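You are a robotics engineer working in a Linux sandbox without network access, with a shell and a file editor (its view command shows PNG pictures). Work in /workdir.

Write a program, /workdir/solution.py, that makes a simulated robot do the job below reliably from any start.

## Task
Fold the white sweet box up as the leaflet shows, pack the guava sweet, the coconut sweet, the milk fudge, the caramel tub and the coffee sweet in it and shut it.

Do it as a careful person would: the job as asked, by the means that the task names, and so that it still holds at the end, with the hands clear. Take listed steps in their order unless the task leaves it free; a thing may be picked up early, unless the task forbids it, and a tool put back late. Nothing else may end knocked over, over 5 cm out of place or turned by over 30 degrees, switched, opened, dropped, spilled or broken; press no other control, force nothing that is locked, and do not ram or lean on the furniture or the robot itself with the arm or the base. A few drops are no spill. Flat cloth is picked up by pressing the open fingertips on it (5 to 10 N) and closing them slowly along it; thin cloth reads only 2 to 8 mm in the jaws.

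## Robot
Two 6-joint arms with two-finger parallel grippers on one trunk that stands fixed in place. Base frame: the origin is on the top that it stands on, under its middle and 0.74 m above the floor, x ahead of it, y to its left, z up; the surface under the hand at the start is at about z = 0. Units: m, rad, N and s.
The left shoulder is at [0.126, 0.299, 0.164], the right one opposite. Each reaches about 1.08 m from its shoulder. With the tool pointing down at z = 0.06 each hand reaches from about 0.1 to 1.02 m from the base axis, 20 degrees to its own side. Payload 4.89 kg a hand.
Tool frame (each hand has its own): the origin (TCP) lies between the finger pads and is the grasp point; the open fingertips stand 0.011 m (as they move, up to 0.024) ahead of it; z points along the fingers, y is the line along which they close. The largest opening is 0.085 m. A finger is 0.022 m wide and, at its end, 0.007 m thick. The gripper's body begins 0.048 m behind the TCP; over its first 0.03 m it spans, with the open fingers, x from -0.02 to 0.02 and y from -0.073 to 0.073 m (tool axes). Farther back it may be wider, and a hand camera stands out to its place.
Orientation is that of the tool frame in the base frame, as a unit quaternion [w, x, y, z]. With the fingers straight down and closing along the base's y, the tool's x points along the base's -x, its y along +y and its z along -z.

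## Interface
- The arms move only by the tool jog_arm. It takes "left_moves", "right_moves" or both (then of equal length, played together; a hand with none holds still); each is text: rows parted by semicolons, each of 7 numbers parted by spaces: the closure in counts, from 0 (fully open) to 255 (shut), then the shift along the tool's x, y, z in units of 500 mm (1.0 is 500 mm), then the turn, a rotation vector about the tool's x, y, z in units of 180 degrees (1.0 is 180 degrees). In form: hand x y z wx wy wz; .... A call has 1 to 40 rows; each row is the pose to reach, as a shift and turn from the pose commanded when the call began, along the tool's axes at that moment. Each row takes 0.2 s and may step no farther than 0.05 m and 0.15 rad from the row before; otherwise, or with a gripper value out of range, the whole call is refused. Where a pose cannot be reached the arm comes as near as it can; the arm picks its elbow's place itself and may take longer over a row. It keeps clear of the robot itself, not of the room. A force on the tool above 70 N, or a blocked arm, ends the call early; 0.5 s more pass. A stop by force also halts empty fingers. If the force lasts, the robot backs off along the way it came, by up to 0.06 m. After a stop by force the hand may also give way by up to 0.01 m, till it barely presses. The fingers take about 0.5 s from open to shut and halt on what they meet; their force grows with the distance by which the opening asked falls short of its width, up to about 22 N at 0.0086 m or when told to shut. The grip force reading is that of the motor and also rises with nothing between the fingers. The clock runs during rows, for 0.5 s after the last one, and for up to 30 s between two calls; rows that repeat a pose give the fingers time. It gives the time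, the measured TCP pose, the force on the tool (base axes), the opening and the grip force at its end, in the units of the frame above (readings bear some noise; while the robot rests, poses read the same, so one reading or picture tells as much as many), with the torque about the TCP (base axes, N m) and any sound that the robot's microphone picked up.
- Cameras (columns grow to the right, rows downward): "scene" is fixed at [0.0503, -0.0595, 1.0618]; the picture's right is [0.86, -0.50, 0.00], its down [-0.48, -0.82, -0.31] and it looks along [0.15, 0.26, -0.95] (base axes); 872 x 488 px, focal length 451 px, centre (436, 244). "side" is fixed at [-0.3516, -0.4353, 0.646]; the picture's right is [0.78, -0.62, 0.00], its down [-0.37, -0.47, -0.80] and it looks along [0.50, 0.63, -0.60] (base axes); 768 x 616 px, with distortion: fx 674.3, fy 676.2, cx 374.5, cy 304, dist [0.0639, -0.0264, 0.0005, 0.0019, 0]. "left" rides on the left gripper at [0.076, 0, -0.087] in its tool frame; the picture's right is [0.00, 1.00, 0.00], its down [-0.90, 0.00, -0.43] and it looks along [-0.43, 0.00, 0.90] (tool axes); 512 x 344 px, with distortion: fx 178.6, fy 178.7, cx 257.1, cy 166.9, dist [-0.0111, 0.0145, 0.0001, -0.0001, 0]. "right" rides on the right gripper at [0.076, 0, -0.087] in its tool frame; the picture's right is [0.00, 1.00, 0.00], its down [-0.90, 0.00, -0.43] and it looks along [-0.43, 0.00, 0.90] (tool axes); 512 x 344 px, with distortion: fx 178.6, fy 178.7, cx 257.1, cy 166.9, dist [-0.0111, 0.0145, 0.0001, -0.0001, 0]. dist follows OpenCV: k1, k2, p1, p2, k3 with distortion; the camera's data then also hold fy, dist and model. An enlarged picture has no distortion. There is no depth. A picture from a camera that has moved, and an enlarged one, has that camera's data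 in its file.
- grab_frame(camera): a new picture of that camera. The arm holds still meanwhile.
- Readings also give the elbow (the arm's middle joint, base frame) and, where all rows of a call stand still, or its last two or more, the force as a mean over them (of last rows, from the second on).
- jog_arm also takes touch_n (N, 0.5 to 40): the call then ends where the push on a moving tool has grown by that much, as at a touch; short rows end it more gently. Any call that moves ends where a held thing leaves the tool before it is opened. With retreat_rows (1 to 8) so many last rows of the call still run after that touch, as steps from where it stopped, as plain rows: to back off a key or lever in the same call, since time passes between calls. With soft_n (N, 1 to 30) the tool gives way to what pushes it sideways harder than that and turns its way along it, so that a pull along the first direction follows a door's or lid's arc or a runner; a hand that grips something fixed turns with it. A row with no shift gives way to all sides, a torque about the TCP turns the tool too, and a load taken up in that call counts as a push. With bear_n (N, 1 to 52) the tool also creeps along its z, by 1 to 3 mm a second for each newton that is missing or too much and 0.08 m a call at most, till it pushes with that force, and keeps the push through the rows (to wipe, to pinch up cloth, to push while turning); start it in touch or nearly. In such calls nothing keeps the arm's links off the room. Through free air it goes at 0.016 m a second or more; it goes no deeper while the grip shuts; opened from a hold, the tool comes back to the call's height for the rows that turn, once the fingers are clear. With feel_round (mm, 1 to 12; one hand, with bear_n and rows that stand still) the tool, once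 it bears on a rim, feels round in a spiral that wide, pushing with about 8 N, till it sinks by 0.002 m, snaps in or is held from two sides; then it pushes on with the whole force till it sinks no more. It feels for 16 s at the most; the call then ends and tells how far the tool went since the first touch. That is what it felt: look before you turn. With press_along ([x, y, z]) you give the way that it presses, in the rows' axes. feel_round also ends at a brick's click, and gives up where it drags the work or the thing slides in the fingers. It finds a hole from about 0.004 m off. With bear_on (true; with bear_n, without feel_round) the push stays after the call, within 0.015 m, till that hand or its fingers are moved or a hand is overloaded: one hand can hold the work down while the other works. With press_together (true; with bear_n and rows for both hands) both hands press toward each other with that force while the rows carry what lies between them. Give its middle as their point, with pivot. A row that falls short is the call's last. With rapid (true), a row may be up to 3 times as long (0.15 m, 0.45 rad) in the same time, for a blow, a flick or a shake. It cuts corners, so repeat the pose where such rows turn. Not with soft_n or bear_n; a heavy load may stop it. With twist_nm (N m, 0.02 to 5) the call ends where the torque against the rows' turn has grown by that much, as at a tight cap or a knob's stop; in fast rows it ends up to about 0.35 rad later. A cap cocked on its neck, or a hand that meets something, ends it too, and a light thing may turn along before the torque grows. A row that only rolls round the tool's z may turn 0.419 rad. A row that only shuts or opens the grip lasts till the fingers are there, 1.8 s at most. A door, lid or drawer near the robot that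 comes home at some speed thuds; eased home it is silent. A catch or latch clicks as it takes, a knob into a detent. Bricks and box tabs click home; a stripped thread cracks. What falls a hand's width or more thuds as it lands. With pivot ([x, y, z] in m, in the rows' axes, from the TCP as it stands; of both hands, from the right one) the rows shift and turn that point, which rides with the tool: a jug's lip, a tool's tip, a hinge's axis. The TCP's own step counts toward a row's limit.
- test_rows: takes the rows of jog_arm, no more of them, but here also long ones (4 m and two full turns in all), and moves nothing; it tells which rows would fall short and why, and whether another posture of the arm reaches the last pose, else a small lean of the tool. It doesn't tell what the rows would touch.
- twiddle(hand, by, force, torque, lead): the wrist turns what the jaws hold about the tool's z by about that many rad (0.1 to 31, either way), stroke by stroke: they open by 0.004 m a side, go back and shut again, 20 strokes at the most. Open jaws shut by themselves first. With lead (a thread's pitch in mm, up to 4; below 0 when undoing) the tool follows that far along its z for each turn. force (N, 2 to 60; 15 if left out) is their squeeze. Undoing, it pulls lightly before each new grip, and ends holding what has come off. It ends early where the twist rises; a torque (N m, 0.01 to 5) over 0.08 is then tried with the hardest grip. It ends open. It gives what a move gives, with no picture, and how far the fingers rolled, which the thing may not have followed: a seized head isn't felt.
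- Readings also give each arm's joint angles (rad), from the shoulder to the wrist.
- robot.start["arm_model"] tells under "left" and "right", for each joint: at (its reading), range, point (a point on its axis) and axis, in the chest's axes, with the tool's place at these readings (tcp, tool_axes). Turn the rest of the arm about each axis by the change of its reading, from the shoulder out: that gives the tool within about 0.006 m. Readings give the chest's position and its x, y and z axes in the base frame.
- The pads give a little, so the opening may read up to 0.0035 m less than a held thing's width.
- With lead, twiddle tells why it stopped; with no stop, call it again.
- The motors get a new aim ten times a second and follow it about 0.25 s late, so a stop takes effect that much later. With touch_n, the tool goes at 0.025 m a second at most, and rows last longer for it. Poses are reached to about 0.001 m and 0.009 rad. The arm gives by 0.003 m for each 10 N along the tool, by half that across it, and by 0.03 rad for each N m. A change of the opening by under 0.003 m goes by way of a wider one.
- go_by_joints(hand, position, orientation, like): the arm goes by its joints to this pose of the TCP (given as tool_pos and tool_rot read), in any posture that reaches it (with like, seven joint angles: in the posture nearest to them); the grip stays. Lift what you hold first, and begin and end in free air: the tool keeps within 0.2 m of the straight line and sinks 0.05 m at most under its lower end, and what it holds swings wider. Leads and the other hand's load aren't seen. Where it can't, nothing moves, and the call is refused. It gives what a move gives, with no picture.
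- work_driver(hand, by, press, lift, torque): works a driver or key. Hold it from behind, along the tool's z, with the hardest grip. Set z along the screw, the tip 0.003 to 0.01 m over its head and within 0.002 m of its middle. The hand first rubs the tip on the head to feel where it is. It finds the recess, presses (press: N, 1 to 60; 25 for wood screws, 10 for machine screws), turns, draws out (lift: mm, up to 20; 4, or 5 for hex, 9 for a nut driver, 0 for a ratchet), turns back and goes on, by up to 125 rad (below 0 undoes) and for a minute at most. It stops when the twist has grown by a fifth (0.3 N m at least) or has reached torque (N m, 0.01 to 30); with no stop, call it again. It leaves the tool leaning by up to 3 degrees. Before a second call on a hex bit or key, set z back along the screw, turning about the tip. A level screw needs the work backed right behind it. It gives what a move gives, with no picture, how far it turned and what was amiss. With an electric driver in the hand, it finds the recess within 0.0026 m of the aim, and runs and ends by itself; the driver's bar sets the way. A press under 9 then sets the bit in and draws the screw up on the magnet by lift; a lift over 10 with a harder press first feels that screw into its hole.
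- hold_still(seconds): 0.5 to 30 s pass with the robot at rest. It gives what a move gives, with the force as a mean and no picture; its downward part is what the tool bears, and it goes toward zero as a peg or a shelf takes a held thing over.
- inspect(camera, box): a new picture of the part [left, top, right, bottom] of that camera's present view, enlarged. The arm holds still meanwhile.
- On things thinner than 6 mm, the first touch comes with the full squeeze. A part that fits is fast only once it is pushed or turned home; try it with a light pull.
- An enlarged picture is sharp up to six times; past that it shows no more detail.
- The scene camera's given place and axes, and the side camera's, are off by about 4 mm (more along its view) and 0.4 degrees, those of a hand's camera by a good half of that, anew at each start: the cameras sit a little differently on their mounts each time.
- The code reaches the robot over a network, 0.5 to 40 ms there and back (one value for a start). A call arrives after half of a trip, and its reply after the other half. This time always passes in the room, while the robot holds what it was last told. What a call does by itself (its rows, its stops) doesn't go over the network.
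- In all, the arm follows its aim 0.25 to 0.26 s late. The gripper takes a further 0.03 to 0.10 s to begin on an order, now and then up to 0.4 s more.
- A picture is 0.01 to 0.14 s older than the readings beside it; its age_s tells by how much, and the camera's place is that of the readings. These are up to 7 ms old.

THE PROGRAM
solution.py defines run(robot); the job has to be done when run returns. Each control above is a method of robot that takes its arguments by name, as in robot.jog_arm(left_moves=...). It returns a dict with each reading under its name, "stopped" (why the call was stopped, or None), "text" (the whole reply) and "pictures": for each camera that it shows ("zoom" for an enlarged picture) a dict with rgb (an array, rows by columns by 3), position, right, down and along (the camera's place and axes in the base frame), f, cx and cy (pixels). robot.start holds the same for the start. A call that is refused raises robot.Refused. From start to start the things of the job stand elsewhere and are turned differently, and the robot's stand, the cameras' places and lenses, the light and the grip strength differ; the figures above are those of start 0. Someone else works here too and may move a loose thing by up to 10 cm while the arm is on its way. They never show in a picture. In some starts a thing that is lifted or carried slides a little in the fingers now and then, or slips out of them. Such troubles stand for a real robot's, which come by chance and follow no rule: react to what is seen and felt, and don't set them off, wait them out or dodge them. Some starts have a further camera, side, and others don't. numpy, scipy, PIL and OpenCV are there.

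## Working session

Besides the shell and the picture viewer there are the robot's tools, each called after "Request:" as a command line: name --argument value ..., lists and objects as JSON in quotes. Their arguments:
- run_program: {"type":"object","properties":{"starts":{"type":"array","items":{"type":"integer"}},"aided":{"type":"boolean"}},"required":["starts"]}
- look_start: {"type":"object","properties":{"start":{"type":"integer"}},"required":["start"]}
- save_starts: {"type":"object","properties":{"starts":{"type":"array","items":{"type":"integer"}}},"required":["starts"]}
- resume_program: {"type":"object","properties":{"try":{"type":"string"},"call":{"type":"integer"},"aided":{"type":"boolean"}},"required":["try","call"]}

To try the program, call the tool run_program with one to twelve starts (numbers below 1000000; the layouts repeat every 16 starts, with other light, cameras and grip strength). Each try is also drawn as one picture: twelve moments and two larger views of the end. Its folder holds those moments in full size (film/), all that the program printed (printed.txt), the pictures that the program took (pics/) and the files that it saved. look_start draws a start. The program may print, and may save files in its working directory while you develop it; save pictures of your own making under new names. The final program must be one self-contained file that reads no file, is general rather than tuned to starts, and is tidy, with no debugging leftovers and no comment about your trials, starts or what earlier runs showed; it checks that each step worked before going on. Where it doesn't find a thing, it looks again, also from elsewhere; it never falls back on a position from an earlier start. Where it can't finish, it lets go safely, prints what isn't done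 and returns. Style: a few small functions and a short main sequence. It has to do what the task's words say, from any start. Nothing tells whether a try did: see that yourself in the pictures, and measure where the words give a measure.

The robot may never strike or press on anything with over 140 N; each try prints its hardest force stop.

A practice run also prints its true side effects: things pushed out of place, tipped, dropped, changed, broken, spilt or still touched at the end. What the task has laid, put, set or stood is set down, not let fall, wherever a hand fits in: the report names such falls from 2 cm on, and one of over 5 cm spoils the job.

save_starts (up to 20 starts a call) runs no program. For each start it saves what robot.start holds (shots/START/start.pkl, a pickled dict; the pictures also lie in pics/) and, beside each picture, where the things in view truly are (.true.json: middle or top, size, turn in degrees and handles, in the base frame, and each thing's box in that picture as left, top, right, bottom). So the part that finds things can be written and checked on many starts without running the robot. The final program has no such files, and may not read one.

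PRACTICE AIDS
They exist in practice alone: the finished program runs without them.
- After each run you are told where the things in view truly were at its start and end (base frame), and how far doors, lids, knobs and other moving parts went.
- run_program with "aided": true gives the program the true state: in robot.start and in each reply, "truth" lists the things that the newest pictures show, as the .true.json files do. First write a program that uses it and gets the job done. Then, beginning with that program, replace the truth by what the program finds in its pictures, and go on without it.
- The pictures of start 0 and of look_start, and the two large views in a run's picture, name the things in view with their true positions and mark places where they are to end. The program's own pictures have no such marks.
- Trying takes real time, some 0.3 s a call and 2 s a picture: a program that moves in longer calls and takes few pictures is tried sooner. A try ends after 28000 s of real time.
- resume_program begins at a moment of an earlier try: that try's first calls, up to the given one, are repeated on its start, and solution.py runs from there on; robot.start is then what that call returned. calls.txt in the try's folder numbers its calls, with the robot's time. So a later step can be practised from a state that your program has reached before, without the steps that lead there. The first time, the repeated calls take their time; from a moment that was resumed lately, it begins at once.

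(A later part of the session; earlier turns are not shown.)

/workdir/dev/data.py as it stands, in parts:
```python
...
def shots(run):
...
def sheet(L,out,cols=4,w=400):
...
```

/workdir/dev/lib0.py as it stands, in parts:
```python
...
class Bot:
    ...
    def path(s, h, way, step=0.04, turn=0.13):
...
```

```bash
cd /workdir && cat src/z_dev.py src/d_main0.py && cat dev/v1.py dev/data.py && cat last.sh
```

```text
def log(*a):
    with open('log.txt', 'a') as f: print(*a, file=f)
def truth_line(r, m=False):
    out = []
    for t in r.get('truth') or []:
        n = t['name']
        if n == 'white sweet box': out.append(f"BOX {[round(v*1000*k) for v, k in zip(t['centre'], (1, -1 if m else 1, 1))]} {((-t['yaw'] if m else t['yaw'] - 180) + 135) % 360 - 135:.0f} t{t['tilt']}")
        elif 'now' in t and abs(t['now']) > 0.7: out.append(f"{''.join(w[0] for w in n[16:].split())}={t['now']:.0f}")
    return '; '.join(out[:1] + sorted(out[1:]))
def thing(r, n): return next((t for t in r.get('truth') or [] if t['name'] == n), None)
def extra(r):
    keys = ('time', 'left_', 'right_', 'chest', 'left joints', 'right joints', 'head')
    return ' | '.join(l for l in r['text'].split('\n') if l and not l.startswith(keys) and 'stops so far' not in l)
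def say(arms, tag, h):
    L = arms.now
    log(f"[{L['time']:.1f}] {tag} {h[0]}: p={np.round(arms.pose(h)[0]*1000).astype(int).tolist()} F={np.round(arms.force(h),1).tolist()} w={arms.gap(h):.1f} || {truth_line(L, arms.flip[1] < 0)}".replace(', ', ','))
def keep(arms, **more):
    import json
    r = arms.now
    if extra(r) and not more: log(f"   [{r['time']:.1f}] !", extra(r)[:170])
    d = {k: v for k, v in r.items() if k not in ('pictures', 'text')}
    d.update(flip=arms.flip, goal=arms.goal, aim=arms.aim, same={h: arms.aim[h] is arms.goal[h] for h in HANDS}, **more)
    with open('states.txt', 'a') as f: print(json.dumps(d, default=lambda a: np.asarray(a).tolist()), file=f)
def restore(arms):
    import glob, json
    L = arms.now
    if L['time'] <= 0: return
    for f in sorted(glob.glob('/workdir/runs/*/states.txt'))[::-1]:
        m = [r for r in map(json.loads, open(f)) if 'aim' in r and abs(r['time'] - L['time']) < 0.3 and all(np.abs(np.array(r[h + '_tool_pos']) - L[h + '_tool_pos']).max() < 5e-4 for h in HANDS)]
        if m:
            m = m[-1]; un = lambda v: (np.array(v[0]), np.array(v[1]), v[2])
            if m.get('flip', [1, 1])[1] < 0: arms.mirror()
            arms.goal = {h: un(v) for h, v in m['goal'].items()}
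            arms.aim = {h: arms.goal[h] if m['same'][h] else un(v) for h, v in m['aim'].items()}
            log('restored', f); return
    log('NOT restored')


# ---------------------------------------------------------------- aided stand-ins
LOOK = {"left": TABLE.tool(-100, 195, 140, -90, -15), "right": TABLE.tool(165, 190, 140, 90, 15)}
def mock(arms): return getattr(arms.robot, 'mock', None) is True
def snap(arms, tag, hand):
    arms.now = arms.robot.grab_frame(camera=arms.real[hand]); keep(arms, tag=tag, cam=arms.real[hand])
def see(arms, tag, hand, guess=None, pose=None):
    arms.go(hand, pose or LOOK[hand], STAY); snap(arms, tag, hand)
    t = thing(arms.now, 'white sweet box')
    if mock(arms) and guess: return guess
    return Frame(*(t['centre'] * arms.flip)[:2], ((t['yaw'] - 180 if arms.flip[1] > 0 else -t['yaw']) + 135) % 360 - 135)
SWEETS = {"guava sweet": (36, (-30, 30), 20), "coconut sweet": (48, (-52, -31), 20), "milk fudge": (44, (0, -31), 10),
          "caramel tub": (48, (52, -31), 0), "coffee sweet": (34, (30, 30), 20)}
def board_edge(arms):
    t = thing(arms.robot.start, 'sweets board'); a = np.radians((t['yaw'] % 180) - 90) * arms.flip[1]; c = t['centre'] * arms.flip
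    return min(c[0] - 0.036 - np.tan(a) * (y - c[1]) for y in np.clip([0.05, 0.35], c[1] - 0.22, c[1] + 0.22))
def pack(arms, box, name):
    width, slot, lean = SWEETS[name]
    def find():
        t = thing(arms.now, name) or thing(arms.robot.start, name)
        return Frame(*(t['centre'] * arms.flip)[:2], (0 if width == 48 else (t['yaw'] * arms.flip[1] + 45) % 90 - 45) - 90)
    sweet = find(); place = box.moved(*slot); lean = lean if sweet.origin[1] < 0.4 else 20
    def at(F, z, gap=width): return F.tool(0, 0, z, 0, lean, 0, gap)
    for z in (100, 38, 38, 38):
        arms.go('right', at(sweet, z, width + 22), STAY); snap(arms, f'{name} {z}', 'right')
        old, sweet = sweet, find()
        if np.linalg.norm(old.origin - sweet.origin) > 0.004: log('MOVED', name, old.origin, sweet.origin, z); arms.go('right', at(old, 100, width + 22), at(sweet, 100, width + 22))
        elif z < 50: break
    pinch(arms, 'right', name, at(sweet, 38, width + 22), at(sweet, 12, width + 22), at(sweet, 12), least=width - 4, most=width + 4)
    arms.go('right', shut(at(sweet, 75)), shut(at(place, 75)), STAY); say(arms, 'above', 'right'); snap(arms, 'above ' + name, 'right')
    arms.go('right', *[shut(at(place, z)) for z in (20, 12, 10)], STAY); say(arms, 'down', 'right')
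    arms.go('right', at(place, 10, width + 7), STAY, STAY, at(place, 95, width + 7))
PIN_LID = (10, 15, (180, 20, 0), 11); PIN_RIGHT = (30, -25, (160, 24, -10)); PIN_EARS = (48, 25, (180, 27, -5)); PIN_LEFT = (-35, 12, (-25, -25, 0)); PIN_TURNED = (-10, -66, (-88, -37, 0))
def bring_blank(arms, x):
    for i in range(9):
        box = see(arms, 'blank', 'right'); turned = box.yaw > 90; box = box.moved(0, 0, -180 * turned)
        goal = np.array([min(box.origin[0], x), 0.19 + 0.0012 * box.yaw, 0]); d = goal - box.origin
        if np.linalg.norm(d) < 0.008: return box, turned
        pin(arms, 'right', box, *PIN_RIGHT, depth=1)
        arms.go('right', shifted(arms.goal['right'], d / 0.8), STAY, step=0.012); say(arms, 'drag', 'right')
        arms.rise('right')
SURVEY = {'left': TABLE.tool(300, 200, 250, 0, 20, 0, 0), 'right': TABLE.tool(300, -200, 250, 0, 20, 0, 0)}
ABOVE = TABLE.tool(190, 200, 150, -90, 20)
def job(arms):
    L, R = HANDS
    for h in sorted(HANDS, key=lambda h: abs(arms.pose(h)[0][1])): arms.go(h, SURVEY[h], STAY)
    snap(arms, 'survey', R); snap(arms, 'survey', L)
    if thing(arms.now, 'white sweet box')['centre'][1] < 0: arms.mirror()
    edge = board_edge(arms); ax = min(0.03, edge - 0.178); bx = min(0.03, edge - 0.218); px = min(0.078, edge - 0.112); log('edge', edge)
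    see(arms, 'cal', L, pose=TABLE.tool(130, 200, 170, 0, 0)); see(arms, 'cal', L, pose=TABLE.tool(0, 190, 150, -60, -10)); see(arms, 'cal', L)
    see(arms, 'cal', R, pose=TABLE.tool(220, 150, 170, 0, 15)); see(arms, 'cal', R, pose=TABLE.tool(160, 200, 150, 160, 15))
    park(arms, L)
    box, turned = bring_blank(arms, ax)
    if turned:
        pin(arms, R, box, *PIN_RIGHT); box = see(arms, 'pinned r', L, box.moved(0, 0, 180)).moved(0, 0, -180); fold_wall(arms, L, box, 27, -13, 8); park(arms, R); arms.go(R, TABLE.tool(300, -50, 200, 90))
        box = see(arms, 'wall r', L, box.moved(0, 0, 180)).moved(0, 0, -180)
        g = WallGrip(arms, L, box, 0, 0, 3); g.carry(Frame(min(bx, 0), 0.235, 30), Frame(min(bx, 0), 0.235, 140), Frame(ax, 0.195, 180)); g.release()
        arms.go(L, TABLE.tool(100, 150, 170, 30), TABLE.tool(-100, 170, 170, -60), PARK[L]); arms.go(R, PARK[R])
        box = see(arms, 'half turned', R, Frame(ax, 0.195, 0))
    pin(arms, R, box, *PIN_RIGHT); box = see(arms, 'pinned', L, box); fold_wall(arms, L, box, 27, -13, 8); park(arms, R); box = see(arms, 'wall1', L, box)
    g = WallGrip(arms, L, box, -18, -10, 6); box = g.carry(Frame(ax, 0.174, 0), lean=1); g.release(); box = see(arms, 'carried', L, box)
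    pin(arms, L, box, *PIN_LEFT); box = see(arms, 'wall1 pinned', R, box)
    if not turned: fold_wall(arms, R, box, -45, 0, 3); box = see(arms, 'wall2', R, box)
    fold_ear(arms, R, box, -1, 0, 12)
    park(arms, L); box = see(arms, 'ear1', R, box); pin(arms, R, box, *PIN_EARS); box = see(arms, 'ear1 pinned', L, box)
    fold_ear(arms, L, box, -1, 10, 15); box = see(arms, 'ear2', L, box)
    fold_ear(arms, L, box, 1, -17, 15)
    arms.go(L, PARK[L], TABLE.tool(-250, 330, 150, -90, -10)); arms.rise(R); box = see(arms, 'ear3', R, box)
    g = WallGrip(arms, R, box, 35, 8, 3)
    box = g.carry(Frame(min(ax, 0.02), 0.195, -15), Frame(min(bx, 0), 0.195, -45), Frame(min(bx, 0.01), 0.195, -70), Frame(bx, 0.205, -90), lean=2)
    g.release(); arms.go(R, TABLE.tool(170, 130, 110, 0)); box = see(arms, 'turned', R, box)
    pin(arms, L, box, *PIN_TURNED); box = see(arms, 'turned pinned', R, box)
    fold_ear(arms, R, box, 1, 10, 10); box = see(arms, 'ear4', R, box)
    raise_front(arms, box); hinge = box.moved(12, 84, 90); roll_over(arms, hinge); lock_tabs(arms, hinge, 0)
    arms.rise(L, 90); arms.go(L, TABLE.tool(-200, 215, 150, -90, -45), TABLE.tool(-330, 205, 100, -90, -70))
    box = see(arms, 'front', R, box); grip_front(arms, box)
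    box = carry_by_front(arms, box, Frame(0.03, 0.205, -92)); release_front(arms, box); box = see(arms, 'moved', R, box); pin(arms, R, box, *PIN_LID); box = see(arms, 'held', L, box, facing_lid(box))
    raise_lid(arms, box); box = see(arms, 'lid', L, box, facing_lid(box))
    for side in (-1, 1):
        fold_wing(arms, box, side); crease_wing(arms, box, side); box = see(arms, f'wing{side}', L, box, facing_lid(box))
    fold_flap(arms, box)
    arms.go(L, TABLE.tool(-280, 200, 260, -90, -70)); arms.rise(R); box = see(arms, 'flap', R, box); grip_front(arms, box)
    box = carry_by_front(arms, box, Frame(px, 0.195, -90)); release_front(arms, box)
    arms.go(R, TABLE.tool(230, 150, 130, 0)); box = see(arms, 'open', R, box, ABOVE)
    for n in SWEETS: pack(arms, box, n); box = see(arms, 'packed ' + n, R, box, ABOVE)
    lower_lid(arms, box); tuck_flap(arms, box); arms.wait(3); see(arms, 'shut', R, box, ABOVE); say(arms, 'end', R)
def run(robot):
    arms = Arms(robot)
    try: job(arms)
    except Failed as e: log('FAILED', e); print('FAILED', e); say(arms, 'end', 'right'); say(arms, 'end', 'left')
import sys, time; sys.path.insert(0,'/workdir/dev')
from data import *
import importlib.util
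src=open('/workdir/src/a_core.py').read()+open('/workdir/src/b_see.py').read(); m=type(sys)('m'); exec(compile(src,'ab','exec'),m.__dict__)
NAMES={'rs':('wall',-1),'ls':('wall',1),'rbe':('ear',-1,-1),'rfe':('ear',-1,1),'lbe':('ear',1,-1),'lfe':('ear',1,1),'fw':'front','wt':'rim','iw':'inner','bw':'back','l':'lid','lf':'flap','rlw':('wing',-1),'llw':('wing',1)}
def true_state(s):
    t=s['truth']['white sweet box']; f=s['flip']; c=np.array(t['centre'])*f; yaw=(t['yaw']-180) if f[1]>0 else -t['yaw']
    A={}
    for n,q in s['truth'].items():
        if 'now' in q:
            k=NAMES[''.join(w[0] for w in n[16:].split())]
            if f[1]<0 and not isinstance(k,str): k=(k[0],-k[1],*k[2:])
            A[k]=q['now']
    return np.array([c[0]*1000,c[1]*1000,yaw]),A
def shape(tag,mirrored):
    order=['pinned r','wall r','half turned','pinned','wall1','carried','wall1 pinned','wall2','ear1','ear1 pinned','ear2','ear3','turned','turned pinned','ear4','front','moved','held','lid','wing-1','wing1','flap','open','shut']
    if tag.startswith('packed'): tag='open'
    k=order.index(tag) if tag in order else -1; A={}; at=lambda n:k>=order.index(n)
    def wall(s): A.update({('wall',s):92,('ear',s,1):-44,('ear',s,-1):-44})
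    if mirrored and at('wall r') or at('wall2'): wall(1)
    if at('wall1'): wall(-1)
    for n,e in (('ear1',(1,-1)),('ear2',(-1,-1)),('ear3',(-1,1)),('ear4',(1,1))):
        if at(n): A['ear',*e]=92; A['wall',e[0]]=90
    if at('front'): A.update(front=90,rim=90,inner=90)
    if at('lid'): A.update(back=37,lid=5,flap=-12)
    if at('wing-1'): A['wing',-1]=100
    if at('wing1'): A['wing',1]=100
    if at('flap'): A['flap']=55
    if at('shut'): A.update(back=88,lid=92,flap=88)
    return np.array([A.get(n,0) for n in m.PANELS],float)
def view(s,flip,casts):
    c=load(s['file']); casts.setdefault(s['cam'],m.colour_cast(c)); return m.View(c,flip,casts[s['cam']],s['cam'])
def draw(v,mount,state,file):
    im=np.exp(np.stack([v.red,v.green,v.blue],-1))-8; im=cv2.resize(np.clip(im,0,255).astype(np.uint8),None,fx=2,fy=2,interpolation=cv2.INTER_CUBIC)
    for p in m.silhouette(v,mount,state)[1]: cv2.circle(im,tuple(np.int32(p*2+.5)),1,(255,0,0),-1)
    for p in m.match_edges(v,mount,state,2)[1]: cv2.circle(im,tuple(np.int32(p*2+.5)),1,(0,200,0),-1)
    return im
if __name__=='__main__':
  import collections; E=collections.defaultdict(list)
  for r in sys.argv[1:]:
    S=shots(r); flip=S[-1]['flip']; casts={}; V=[view(s,flip,casts) for s in S[:7]]
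    p,_=true_state(dict(S[6],flip=flip)); st=np.r_[p+(3,-3,1),shape('',0)]; t0=time.time()
    sp=np.r_[50,50,20,np.zeros(len(m.PANELS)),[2,2,2,.25,.25,.25]*2]
    g,d,q=m.fit_box(V,{h:np.zeros(6) for h in m.HANDS},st,sp); mounts=dict(zip(m.HANDS,g[-12:].reshape(2,6)))
    print(r,'cal',(g[:3]-p).round(1),d.round(2),round(q,2),g[-12:].round(1),round(time.time()-t0,1))
    ims=[]
    for s in S[7:]:
        if s['tag'].split()[-1].isdigit() or s['tag'].startswith('above'): continue
        v=view(s,flip,casts); p,A=true_state(s); a=shape(s['tag'],flip[1]<0); st=np.r_[p+(3,-3,1),a]
        g,d,q=m.fit_box([v],mounts,st,np.r_[50,50,20,np.where(a!=0,2.5,0),np.zeros(12)])
        E[s['tag'].split()[0] if s['tag'].startswith('packed') else s['tag']].append(np.r_[g[:3]-p,d,q])
        ims.append((s['tag'],draw(v,mounts[v.hand],g[:len(st)],0)))
    sheet(ims[2:14],'/workdir/pics/f1.png',3,640); sheet(ims[14:26],'/workdir/pics/f2.png',3,640)
  for t,e in E.items(): e=np.array(e); print(f'{t:14s} mean',e[:,:3].mean(0).round(1),'max',np.abs(e[:,:3]).max(0).round(1),'doubt',e[:,3:6].max(0).round(1),'q',e[:,6].min().round(2))
import sys, json, glob
sys.path.insert(0,'/workdir/dev')
from tools import *
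def shots(run):
    d=glob.glob(f'/workdir/runs/{run}')[0]
    S=[json.loads(l) for l in open(d+'/states.txt')]
    F=[f for f in sorted(glob.glob(d+'/pics/*.png')) if not f.split('/')[-1].startswith('000_')]
    out=[]; last=None; known={}
    for s in S:
        if 'left_tool_pos' in s: last=s
        for t in s.get('truth') or []: known[t['name']]=t
        if 'tag' in s: out.append(dict(tag=s['tag'],cam=s['cam'],flip=np.array(s['flip']),state=last,truth=dict(known),seen={t['name'] for t in s.get('truth') or []}))
    assert len(out)==len(F),(len(out),len(F))
    for o,f in zip(out,F): o['file']=f
    return out
def sheet(L,out,cols=4,w=400):
    from PIL import ImageDraw
    ims=[]
    for name,im in L:
        im=Image.fromarray(im) if isinstance(im,np.ndarray) else Image.open(im).convert('RGB')
        im=im.resize((w,int(im.size[1]*w/im.size[0])),Image.LANCZOS); ImageDraw.Draw(im).text((3,3),name,fill=(255,255,0)); ims.append(im)
    H=max(i.size[1] for i in ims); M=Image.new('RGB',(w*cols,H*((len(ims)+cols-1)//cols)))
    for k,i in enumerate(ims): M.paste(i,((k%cols)*w,(k//cols)*H))
    M.save(out)
#!/bin/bash
# last.sh run-glob [width] [grep]
cd /workdir; date; for d in $(ls -d runs/$1*/); do echo $d; grep -E "${3:-.}" $d/log.txt | sed -E 's/ +/ /g; s/\[ /[/g' | sed -E "s/(rbe|lbe|rfe|lfe|rs|ls|fw|wt|iw)=(88|89|90|91|92);? ?//g" | cut -c1-${2:-200}; done
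```

```bash
cd /workdir && cat dev/tools.py dev/mock.py && ls runs | tail -12 && time python3 dev/v1.py $(cd runs; ls -d 054_*)
```

```text
import sys, json, glob, pickle
sys.path.insert(0,'/workdir/dev')
from lib0 import *
def load(path):
    c=json.load(open(path.replace('.png','.json')))
    for k in ('position','right','down','along','dist'):
        if k in c: c[k]=np.array(c[k],float)
    c['rgb']=np.array(Image.open(path).convert('RGB')); return c
def ortho(cam,c,B,xr,yr,res,z=0.003):
    xs=np.arange(xr[0],xr[1],res); ys=np.arange(yr[0],yr[1],res)
    X,Y=np.meshgrid(xs,ys); P=np.stack([X,Y,0*X],-1)@B.T+[c[0],c[1],z]
    uv=project(cam,P).astype(np.float32)
    return cv2.remap(cam['rgb'],uv[...,0]-0.5,uv[...,1]-0.5,cv2.INTER_CUBIC), (uv[...,0]>2)&(uv[...,1]>2)&(uv[...,0]<cam['rgb'].shape[1]-2)&(uv[...,1]<cam['rgb'].shape[0]-2)
def montage(files,out,cols=3,w=None):
    ims=[Image.open(f).convert('RGB') for f in files]
    if w: ims=[i.resize((w,int(i.size[1]*w/i.size[0])),Image.LANCZOS) for i in ims]
    W=max(i.size[0] for i in ims); H=max(i.size[1] for i in ims)
    M=Image.new('RGB',(W*cols,H*((len(ims)+cols-1)//cols)))
    from PIL import ImageDraw
    for k,(i,f) in enumerate(zip(ims,files)):
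        ImageDraw.Draw(i).text((3,3),f.split('/')[-1],fill=(255,0,0)); M.paste(i,((k%cols)*W,(k//cols)*H))
    M.save(out)
HALF=[(0,-188),(31,-188),(33,-191),(65,-191),(67,-188),(85,-188),(88,-140),(88,-135),(93,-135),(93,-84),(94.5,-84),(94.5,-142),(128,-142),(138.5,-122),(138.5,-81),(140.5,-81),(140.5,81),(138.5,81),(138.5,117),(128,136.5),(94.5,136.5),(94.5,84),(92,84),(92,133),(88,133),(88,140),(98,143),(112,158),(128.5,184),(128.5,268),(88,284),(88,291),(83,291),(71,332),(0,332)]
OUT=np.array(HALF+[(-x,y) for x,y in HALF[::-1]])/1000
def truths(i):
    T={}
    for f in glob.glob(f'/workdir/shots/{i}/pics/*.true.json'):
        for t in json.load(open(f))['things']: T[t['name']]=t
    return T
"""kinematic stand-in for the robot: reports rows with little clearance"""
import sys, pickle, importlib.util, traceback
sys.path.insert(0,'/workdir/dev')
import kin
from tools import *
class Mock:
    class Refused(Exception): pass
    def __init__(s,i,lim=float(__import__('os').environ.get('LIM',0.03))):
        s.start=pickle.load(open(f'/workdir/shots/{i}/start.pkl','rb')); s.truth=list(truths(i).values()); s.start['truth']=s.truth
        s.P={h:(np.array(s.start[h+'_tool_pos']),qmat(s.start[h+'_tool_rot'])) for h in ('left','right')}
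        s.w={h:0.085 for h in s.P}; s.q={h:kin.ik(h,*s.P[h]) for h in s.P}; s.t=0; s.lim=lim; s.mock=True; s.n=0; s.worst=[]; s.rail=0.58 if i in (9,14) else 0.83
        t=truths(i)['sweet box leaflet']; a=np.radians(t['yaw']); u=np.array([np.cos(a),np.sin(a),0]); v=np.array([-np.sin(a),np.cos(a),0]); c=np.array(t['centre'])
        s.extra={'rail':(np.array([-2,s.rail,0.18]),np.array([0.8,s.rail,0.18]),0.04)}
        for k in np.linspace(-.5,.5,14): m=c+v*0.193*k+[0,0,0.265*k]; s.extra['leaf%.1f'%k]=(m-0.21*u,m+0.21*u,0.004)
    def fake(s,h):
        names=[f.name for f in traceback.extract_stack()]
        if 'feel_edge' in names: return [20*np.sign(s.P[h][0][0]),0,2]
        if 'crease_wing' in names: return [0,5*np.sign(s.P[h][0][1]-np.sign(s.P[h][0][1])*0.2),0]
        return [0,0,10 if {'pin','fold_wall','raise_front'}&set(names) else 0]
    def reply(s):
        r=dict(time=s.t,stopped=None,text='heard: click',truth=s.truth,pictures=s.start['pictures'])
        for h in s.P:
            r.update({h+'_tool_pos':list(s.P[h][0].round(4)),h+'_tool_rot':mquat(s.P[h][1]),h+'_contact_force':s.fake(h),h+'_torque':[0,0,0],h+'_grip_width':round(s.w[h],4),h+'_gripper_force':0,h+'_joint angles':kin.q7(s.q[h])})
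        return r
    def jog_arm(s,left_moves=None,right_moves=None,**kw):
        rows={h:np.array([[float(v) for v in r.split()] for r in m.split(';')]) for h,m in (('left',left_moves),('right',right_moves)) if m}
        P0=dict(s.P); worst=(9,); s.n+=1
        n=len(next(iter(rows.values()))); assert n<=40
        if 'touch_n' in kw: n=max(1,int(n*0.6))
        for i in range(n):
            for h,r in rows.items():
                p=P0[h][0]+P0[h][1]@r[i,1:4]*0.5; R=P0[h][1]@Rot.from_rotvec(r[i,4:]*np.pi).as_matrix()
                k=3 if kw.get('rapid') else 1
                rv=Rot.from_matrix(s.P[h][1].T@R).as_rotvec()
                assert np.linalg.norm(p-s.P[h][0])<=0.05*k and np.linalg.norm(rv)<=(0.419 if np.linalg.norm(rv[:2])<1e-3 else 0.15*k),'step'
                s.P[h]=(p,R); s.w[h]=0.085*(1-r[i,0]/255); q=kin.ik(h,p,R)
                if q is None: worst=min(worst,(-1,'noik',h,i,tuple(p.round(3))))
                else:
                    if np.abs(q-s.q[h]).max()>1.5: worst=min(worst,(-0.6,'jump J%d'%(np.abs(q-s.q[h]).argmax()+1),h,i,tuple(p.round(3))))
                    s.q[h]=q
            for h in rows:
                o='left' if h=='right' else 'right'
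                c=kin.clear(h,s.q[h],s.w[h],other=kin.caps(o,s.q[o],s.w[o]),extra=s.extra); worst=min(worst,(round(float(c[0]),3),c[1],h,i,tuple(s.P[h][0].round(3))))
        s.t+=0.2*n+0.5; hh=list(rows)[0]
        if 'bring_blank' in [f.name for f in traceback.extract_stack()] and abs(P0[hh][0][2]-s.P[hh][0][2])<1e-4:
            t=[t for t in s.truth if t['name']=='white sweet box'][0]; t['centre']=list(np.array(t['centre'])+0.8*(s.P[hh][0]-P0[hh][0]))
        if worst[0]<s.lim and not (worst[1].endswith('table') and worst[4][0]<-0.13):
            fr=[f'{f.name}:{f.lineno}' for f in traceback.extract_stack() if 'solution' in f.filename or 'sol_' in f.filename]
            print('TIGHT',s.n,str(worst).replace('np.float64',''),[f for f in fr if not f.startswith(('run','go:','play'))][:3]); s.worst.append(worst)
        r=s.reply(); r['stopped']='touch' if 'touch_n' in kw else None; return r
    def hold_still(s,seconds): s.t+=seconds; return s.reply()
    def grab_frame(s,camera): return s.reply()
    def inspect(s,camera,box): return s.reply()
class Cut(Exception): pass
def loadsol(path):
    spec=importlib.util.spec_from_file_location('sol',path); m=importlib.util.module_from_spec(spec); spec.loader.exec_module(m); return m
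if __name__=='__main__':
    import os; os.chdir('/tmp')
    m=loadsol('/workdir/solution.py')
    for a in sys.argv[1:]:
        if ':' in a:      # run:call  -> state saved by the program
            d,n=a.split(':'); d=glob.glob(f'/workdir/runs/{d}*')[0]
            S=[json.loads(l) for l in open(d+'/states.txt')]; S=S[-1] if n=='end' else min(S,key=lambda r:abs(r['time']-float(n)))
            r=Mock(int(d.split('start')[-1])%16); r.start.update(S); r.truth=list({t["name"]:t for t in r.truth+(S.get("truth") or [])}.values()); r.start["truth"]=r.truth
            r.P={h:(np.array(S[h+'_tool_pos']),qmat(S[h+'_tool_rot'])) for h in r.P}; r.q={h:kin.ik(h,*r.P[h]) for h in r.P}; r.w={h:S[h+'_grip_width'] for h in r.P}
        else: r=Mock(int(a))
        m.require=lambda *a:None; m.run(r); print('start',a,'time',round(r.t),'calls',r.n)
051_start3
052_start3
053_start3
054_start0
054_start1
054_start11
054_start14
054_start2
054_start4
054_start5
054_start7
054_start8
054_start0 cal [-1.9 -1.7  0.2] [0.09 0.1  0.08] 1.0 [ 1.1  0.3  1.4 -0.2  0.1  0.2 -2.2  1.   0.1  0.1  0.1 -0.1] 0.9
054_start1 cal [-0.4 -1.4  0.3] [0.09 0.1  0.08] 1.0 [ 0.6  0.3  4.6 -0.1 -0.1 -0.   1.6  1.4 -2.2  0.3 -0.2  0.1] 0.8
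054_start11 cal [-0.9  0.2 -0.7] [0.1  0.13 0.1 ] 1.0 [-1.8 -0.3  4.6 -0.  -0.   0.1 -1.2 -2.2  3.6  0.  -0.3  0.1] 0.7
054_start14 cal [-1.7  1.1  0.2] [0.11 0.13 0.1 ] 1.0 [-0.1 -3.7  3.5 -0.2  0.3 -0.1  0.5  0.   0.7  0.   0.   0.1] 0.7
054_start2 cal [-0.5  0.4 -0.4] [0.12 0.18 0.13] 1.0 [-0.5 -2.  -2.1 -0.3  0.1  0.1  0.2 -1.7  1.5 -0.  -0.2  0.2] 0.7
054_start4 cal [-0.4 -1.   0.2] [0.1  0.13 0.09] 1.0 [-0.  -0.7  0.3 -0.2 -0.3 -0.   1.8 -2.2 -4.   0.1  0.2  0.2] 0.8
054_start5 cal [-0.6 -0.5  0.1] [0.11 0.12 0.1 ] 1.0 [ 1.5 -1.4  3.9 -0.2 -0.2  0.2  0.9  1.8  1.   0.  -0.   0.3] 0.7
054_start7 cal [-1.1 -0.2  0.1] [0.11 0.13 0.1 ] 1.0 [-2.7 -1.9 -4.1 -0.1 -0.1  0.3  1.   0.4 -1.1  0.1 -0.  -0.1] 0.8
054_start8 cal [-0.4 -0.9 -0.5] [0.08 0.1  0.07] 1.0 [-1.3 -0.7  4.8 -0.2 -0.1  0.3 -2.  -1.8 -2.   0.2  0.2  0.1] 0.9
blank          mean [-1.  -0.8 -0.1] max [2.5 2.6 0.7] doubt [0.2 0.6 0.2] q 0.99
pinned         mean [-1.  -0.9  0.1] max [1.9 2.2 0.4] doubt [0.3 0.3 0.2] q 0.99
wall1          mean [-0.6 -0.8 -0.2] max [2.3 1.8 0.6] doubt [0.2 0.5 0.2] q 0.96
carried        mean [-0.2 -0.8  0. ] max [1.1 1.5 0.3] doubt [0.2 0.4 0.2] q 0.96
wall1 pinned   mean [-0.6 -0.6 -0. ] max [2.4 2.1 0.1] doubt [0.2 0.6 0.2] q 0.99
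wall2          mean [-0.8  0.  -0.3] max [2.5 1.3 0.5] doubt [0.2 0.4 0.3] q 0.95
ear1           mean [-0.9 -0.3 -0.3] max [2.1 1.9 0.6] doubt [0.2 0.6 0.3] q 0.88
ear1 pinned    mean [-0.3  0.3 -0.1] max [1.3 1.4 0.5] doubt [0.2 0.6 0.2] q 0.95
ear2           mean [-0.6  0.4 -0.2] max [1.7 1.3 0.5] doubt [0.2 0.6 0.2] q 0.96
ear3           mean [-0.9 -0.1  0. ] max [2.  1.3 0.5] doubt [0.2 0.6 0.3] q 0.94
turned         mean [-0.9 -0.6 -0.3] max [2.  1.8 0.4] doubt [0.2 0.2 0.2] q 0.94
turned pinned  mean [-0.9 -0.4 -0.3] max [1.8 1.4 0.4] doubt [0.2 0.2 0.2] q 0.98
ear4           mean [-0.8  0.4 -0.6] max [2.2 1.5 0.7] doubt [0.2 0.2 0.2] q 0.98
front          mean [-0.   0.5 -0.6] max [1.2 1.8 0.9] doubt [0.2 0.2 0.2] q 0.95
moved          mean [-0.2  0.1 -0.3] max [1.3 2.2 0.4] doubt [0.2 0.2 0.2] q 0.94
held           mean [ 0.6 -0.1 -0.1] max [2.7 0.8 0.3] doubt [1.1 0.5 0.4] q 0.98
lid            mean [ 0.2 -0.1 -0. ] max [2.7 0.8 0.5] doubt [0.9 0.5 0.3] q 0.98
wing-1         mean [0.  0.4 0.3] max [3.2 1.1 0.8] doubt [1.  0.6 0.4] q 0.96
wing1          mean [-1.5  0.1 -0. ] max [4.1 1.4 0.3] doubt [1.2 0.7 0.5] q 0.89
flap           mean [-0.4 -0.1 -0.4] max [1.5 1.8 1. ] doubt [0.3 0.2 0.2] q 0.95
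open           mean [-1.   0.3 -0. ] max [1.9 2.6 0.4] doubt [0.2 0.2 0.2] q 0.94
packed         mean [-0.9  0.5 -0.1] max [2.1 2.7 0.5] doubt [0.2 0.2 0.2] q 0.88
shut           mean [-1.   0.2  0.1] max [1.9 2.6 0.4] doubt [0.2 0.2 0.2] q 1.0
pinned r       mean [-1.6  0.9 -0.3] max [1.6 0.9 0.3] doubt [0.1 0.2 0.2] q 1.0
wall r         mean [-1.1  0.6  0.2] max [1.1 0.6 0.2] doubt [0.2 0.2 0.2] q 1.0
half turned    mean [-1.9  0.3  0.1] max [1.9 0.3 0.1] doubt [0.2 0.3 0.2] q 0.99
real	1m12.554s
user	1m12.241s
sys	0m0.740s
```

```bash
cd /workdir && cat > /tmp/s1.py <<'E'
import sys; sys.path.insert(0,'/workdir/dev')
from data import *
L=[]
for r in ('054_start0','054_start14','054_start7','054_start11'):
    S=shots(r)
    for s in S[:2]: L.append((r+s['tag']+s['cam'],s['file']))
    L.append((r+'open',[s for s in S if s['tag']=='open'][0]['file']))
sheet(L,'/workdir/pics/a.png',3,512)
S=shots('054_start0'); L=[(s['tag'],s['file']) for s in S if s['tag'].split()[-1].isdigit() or s['tag'].startswith(('above','packed','shut'))]
sheet(L,'/workdir/pics/b.png',4,400)
E
python3 /tmp/s1.py
```

```text
(no output)
```

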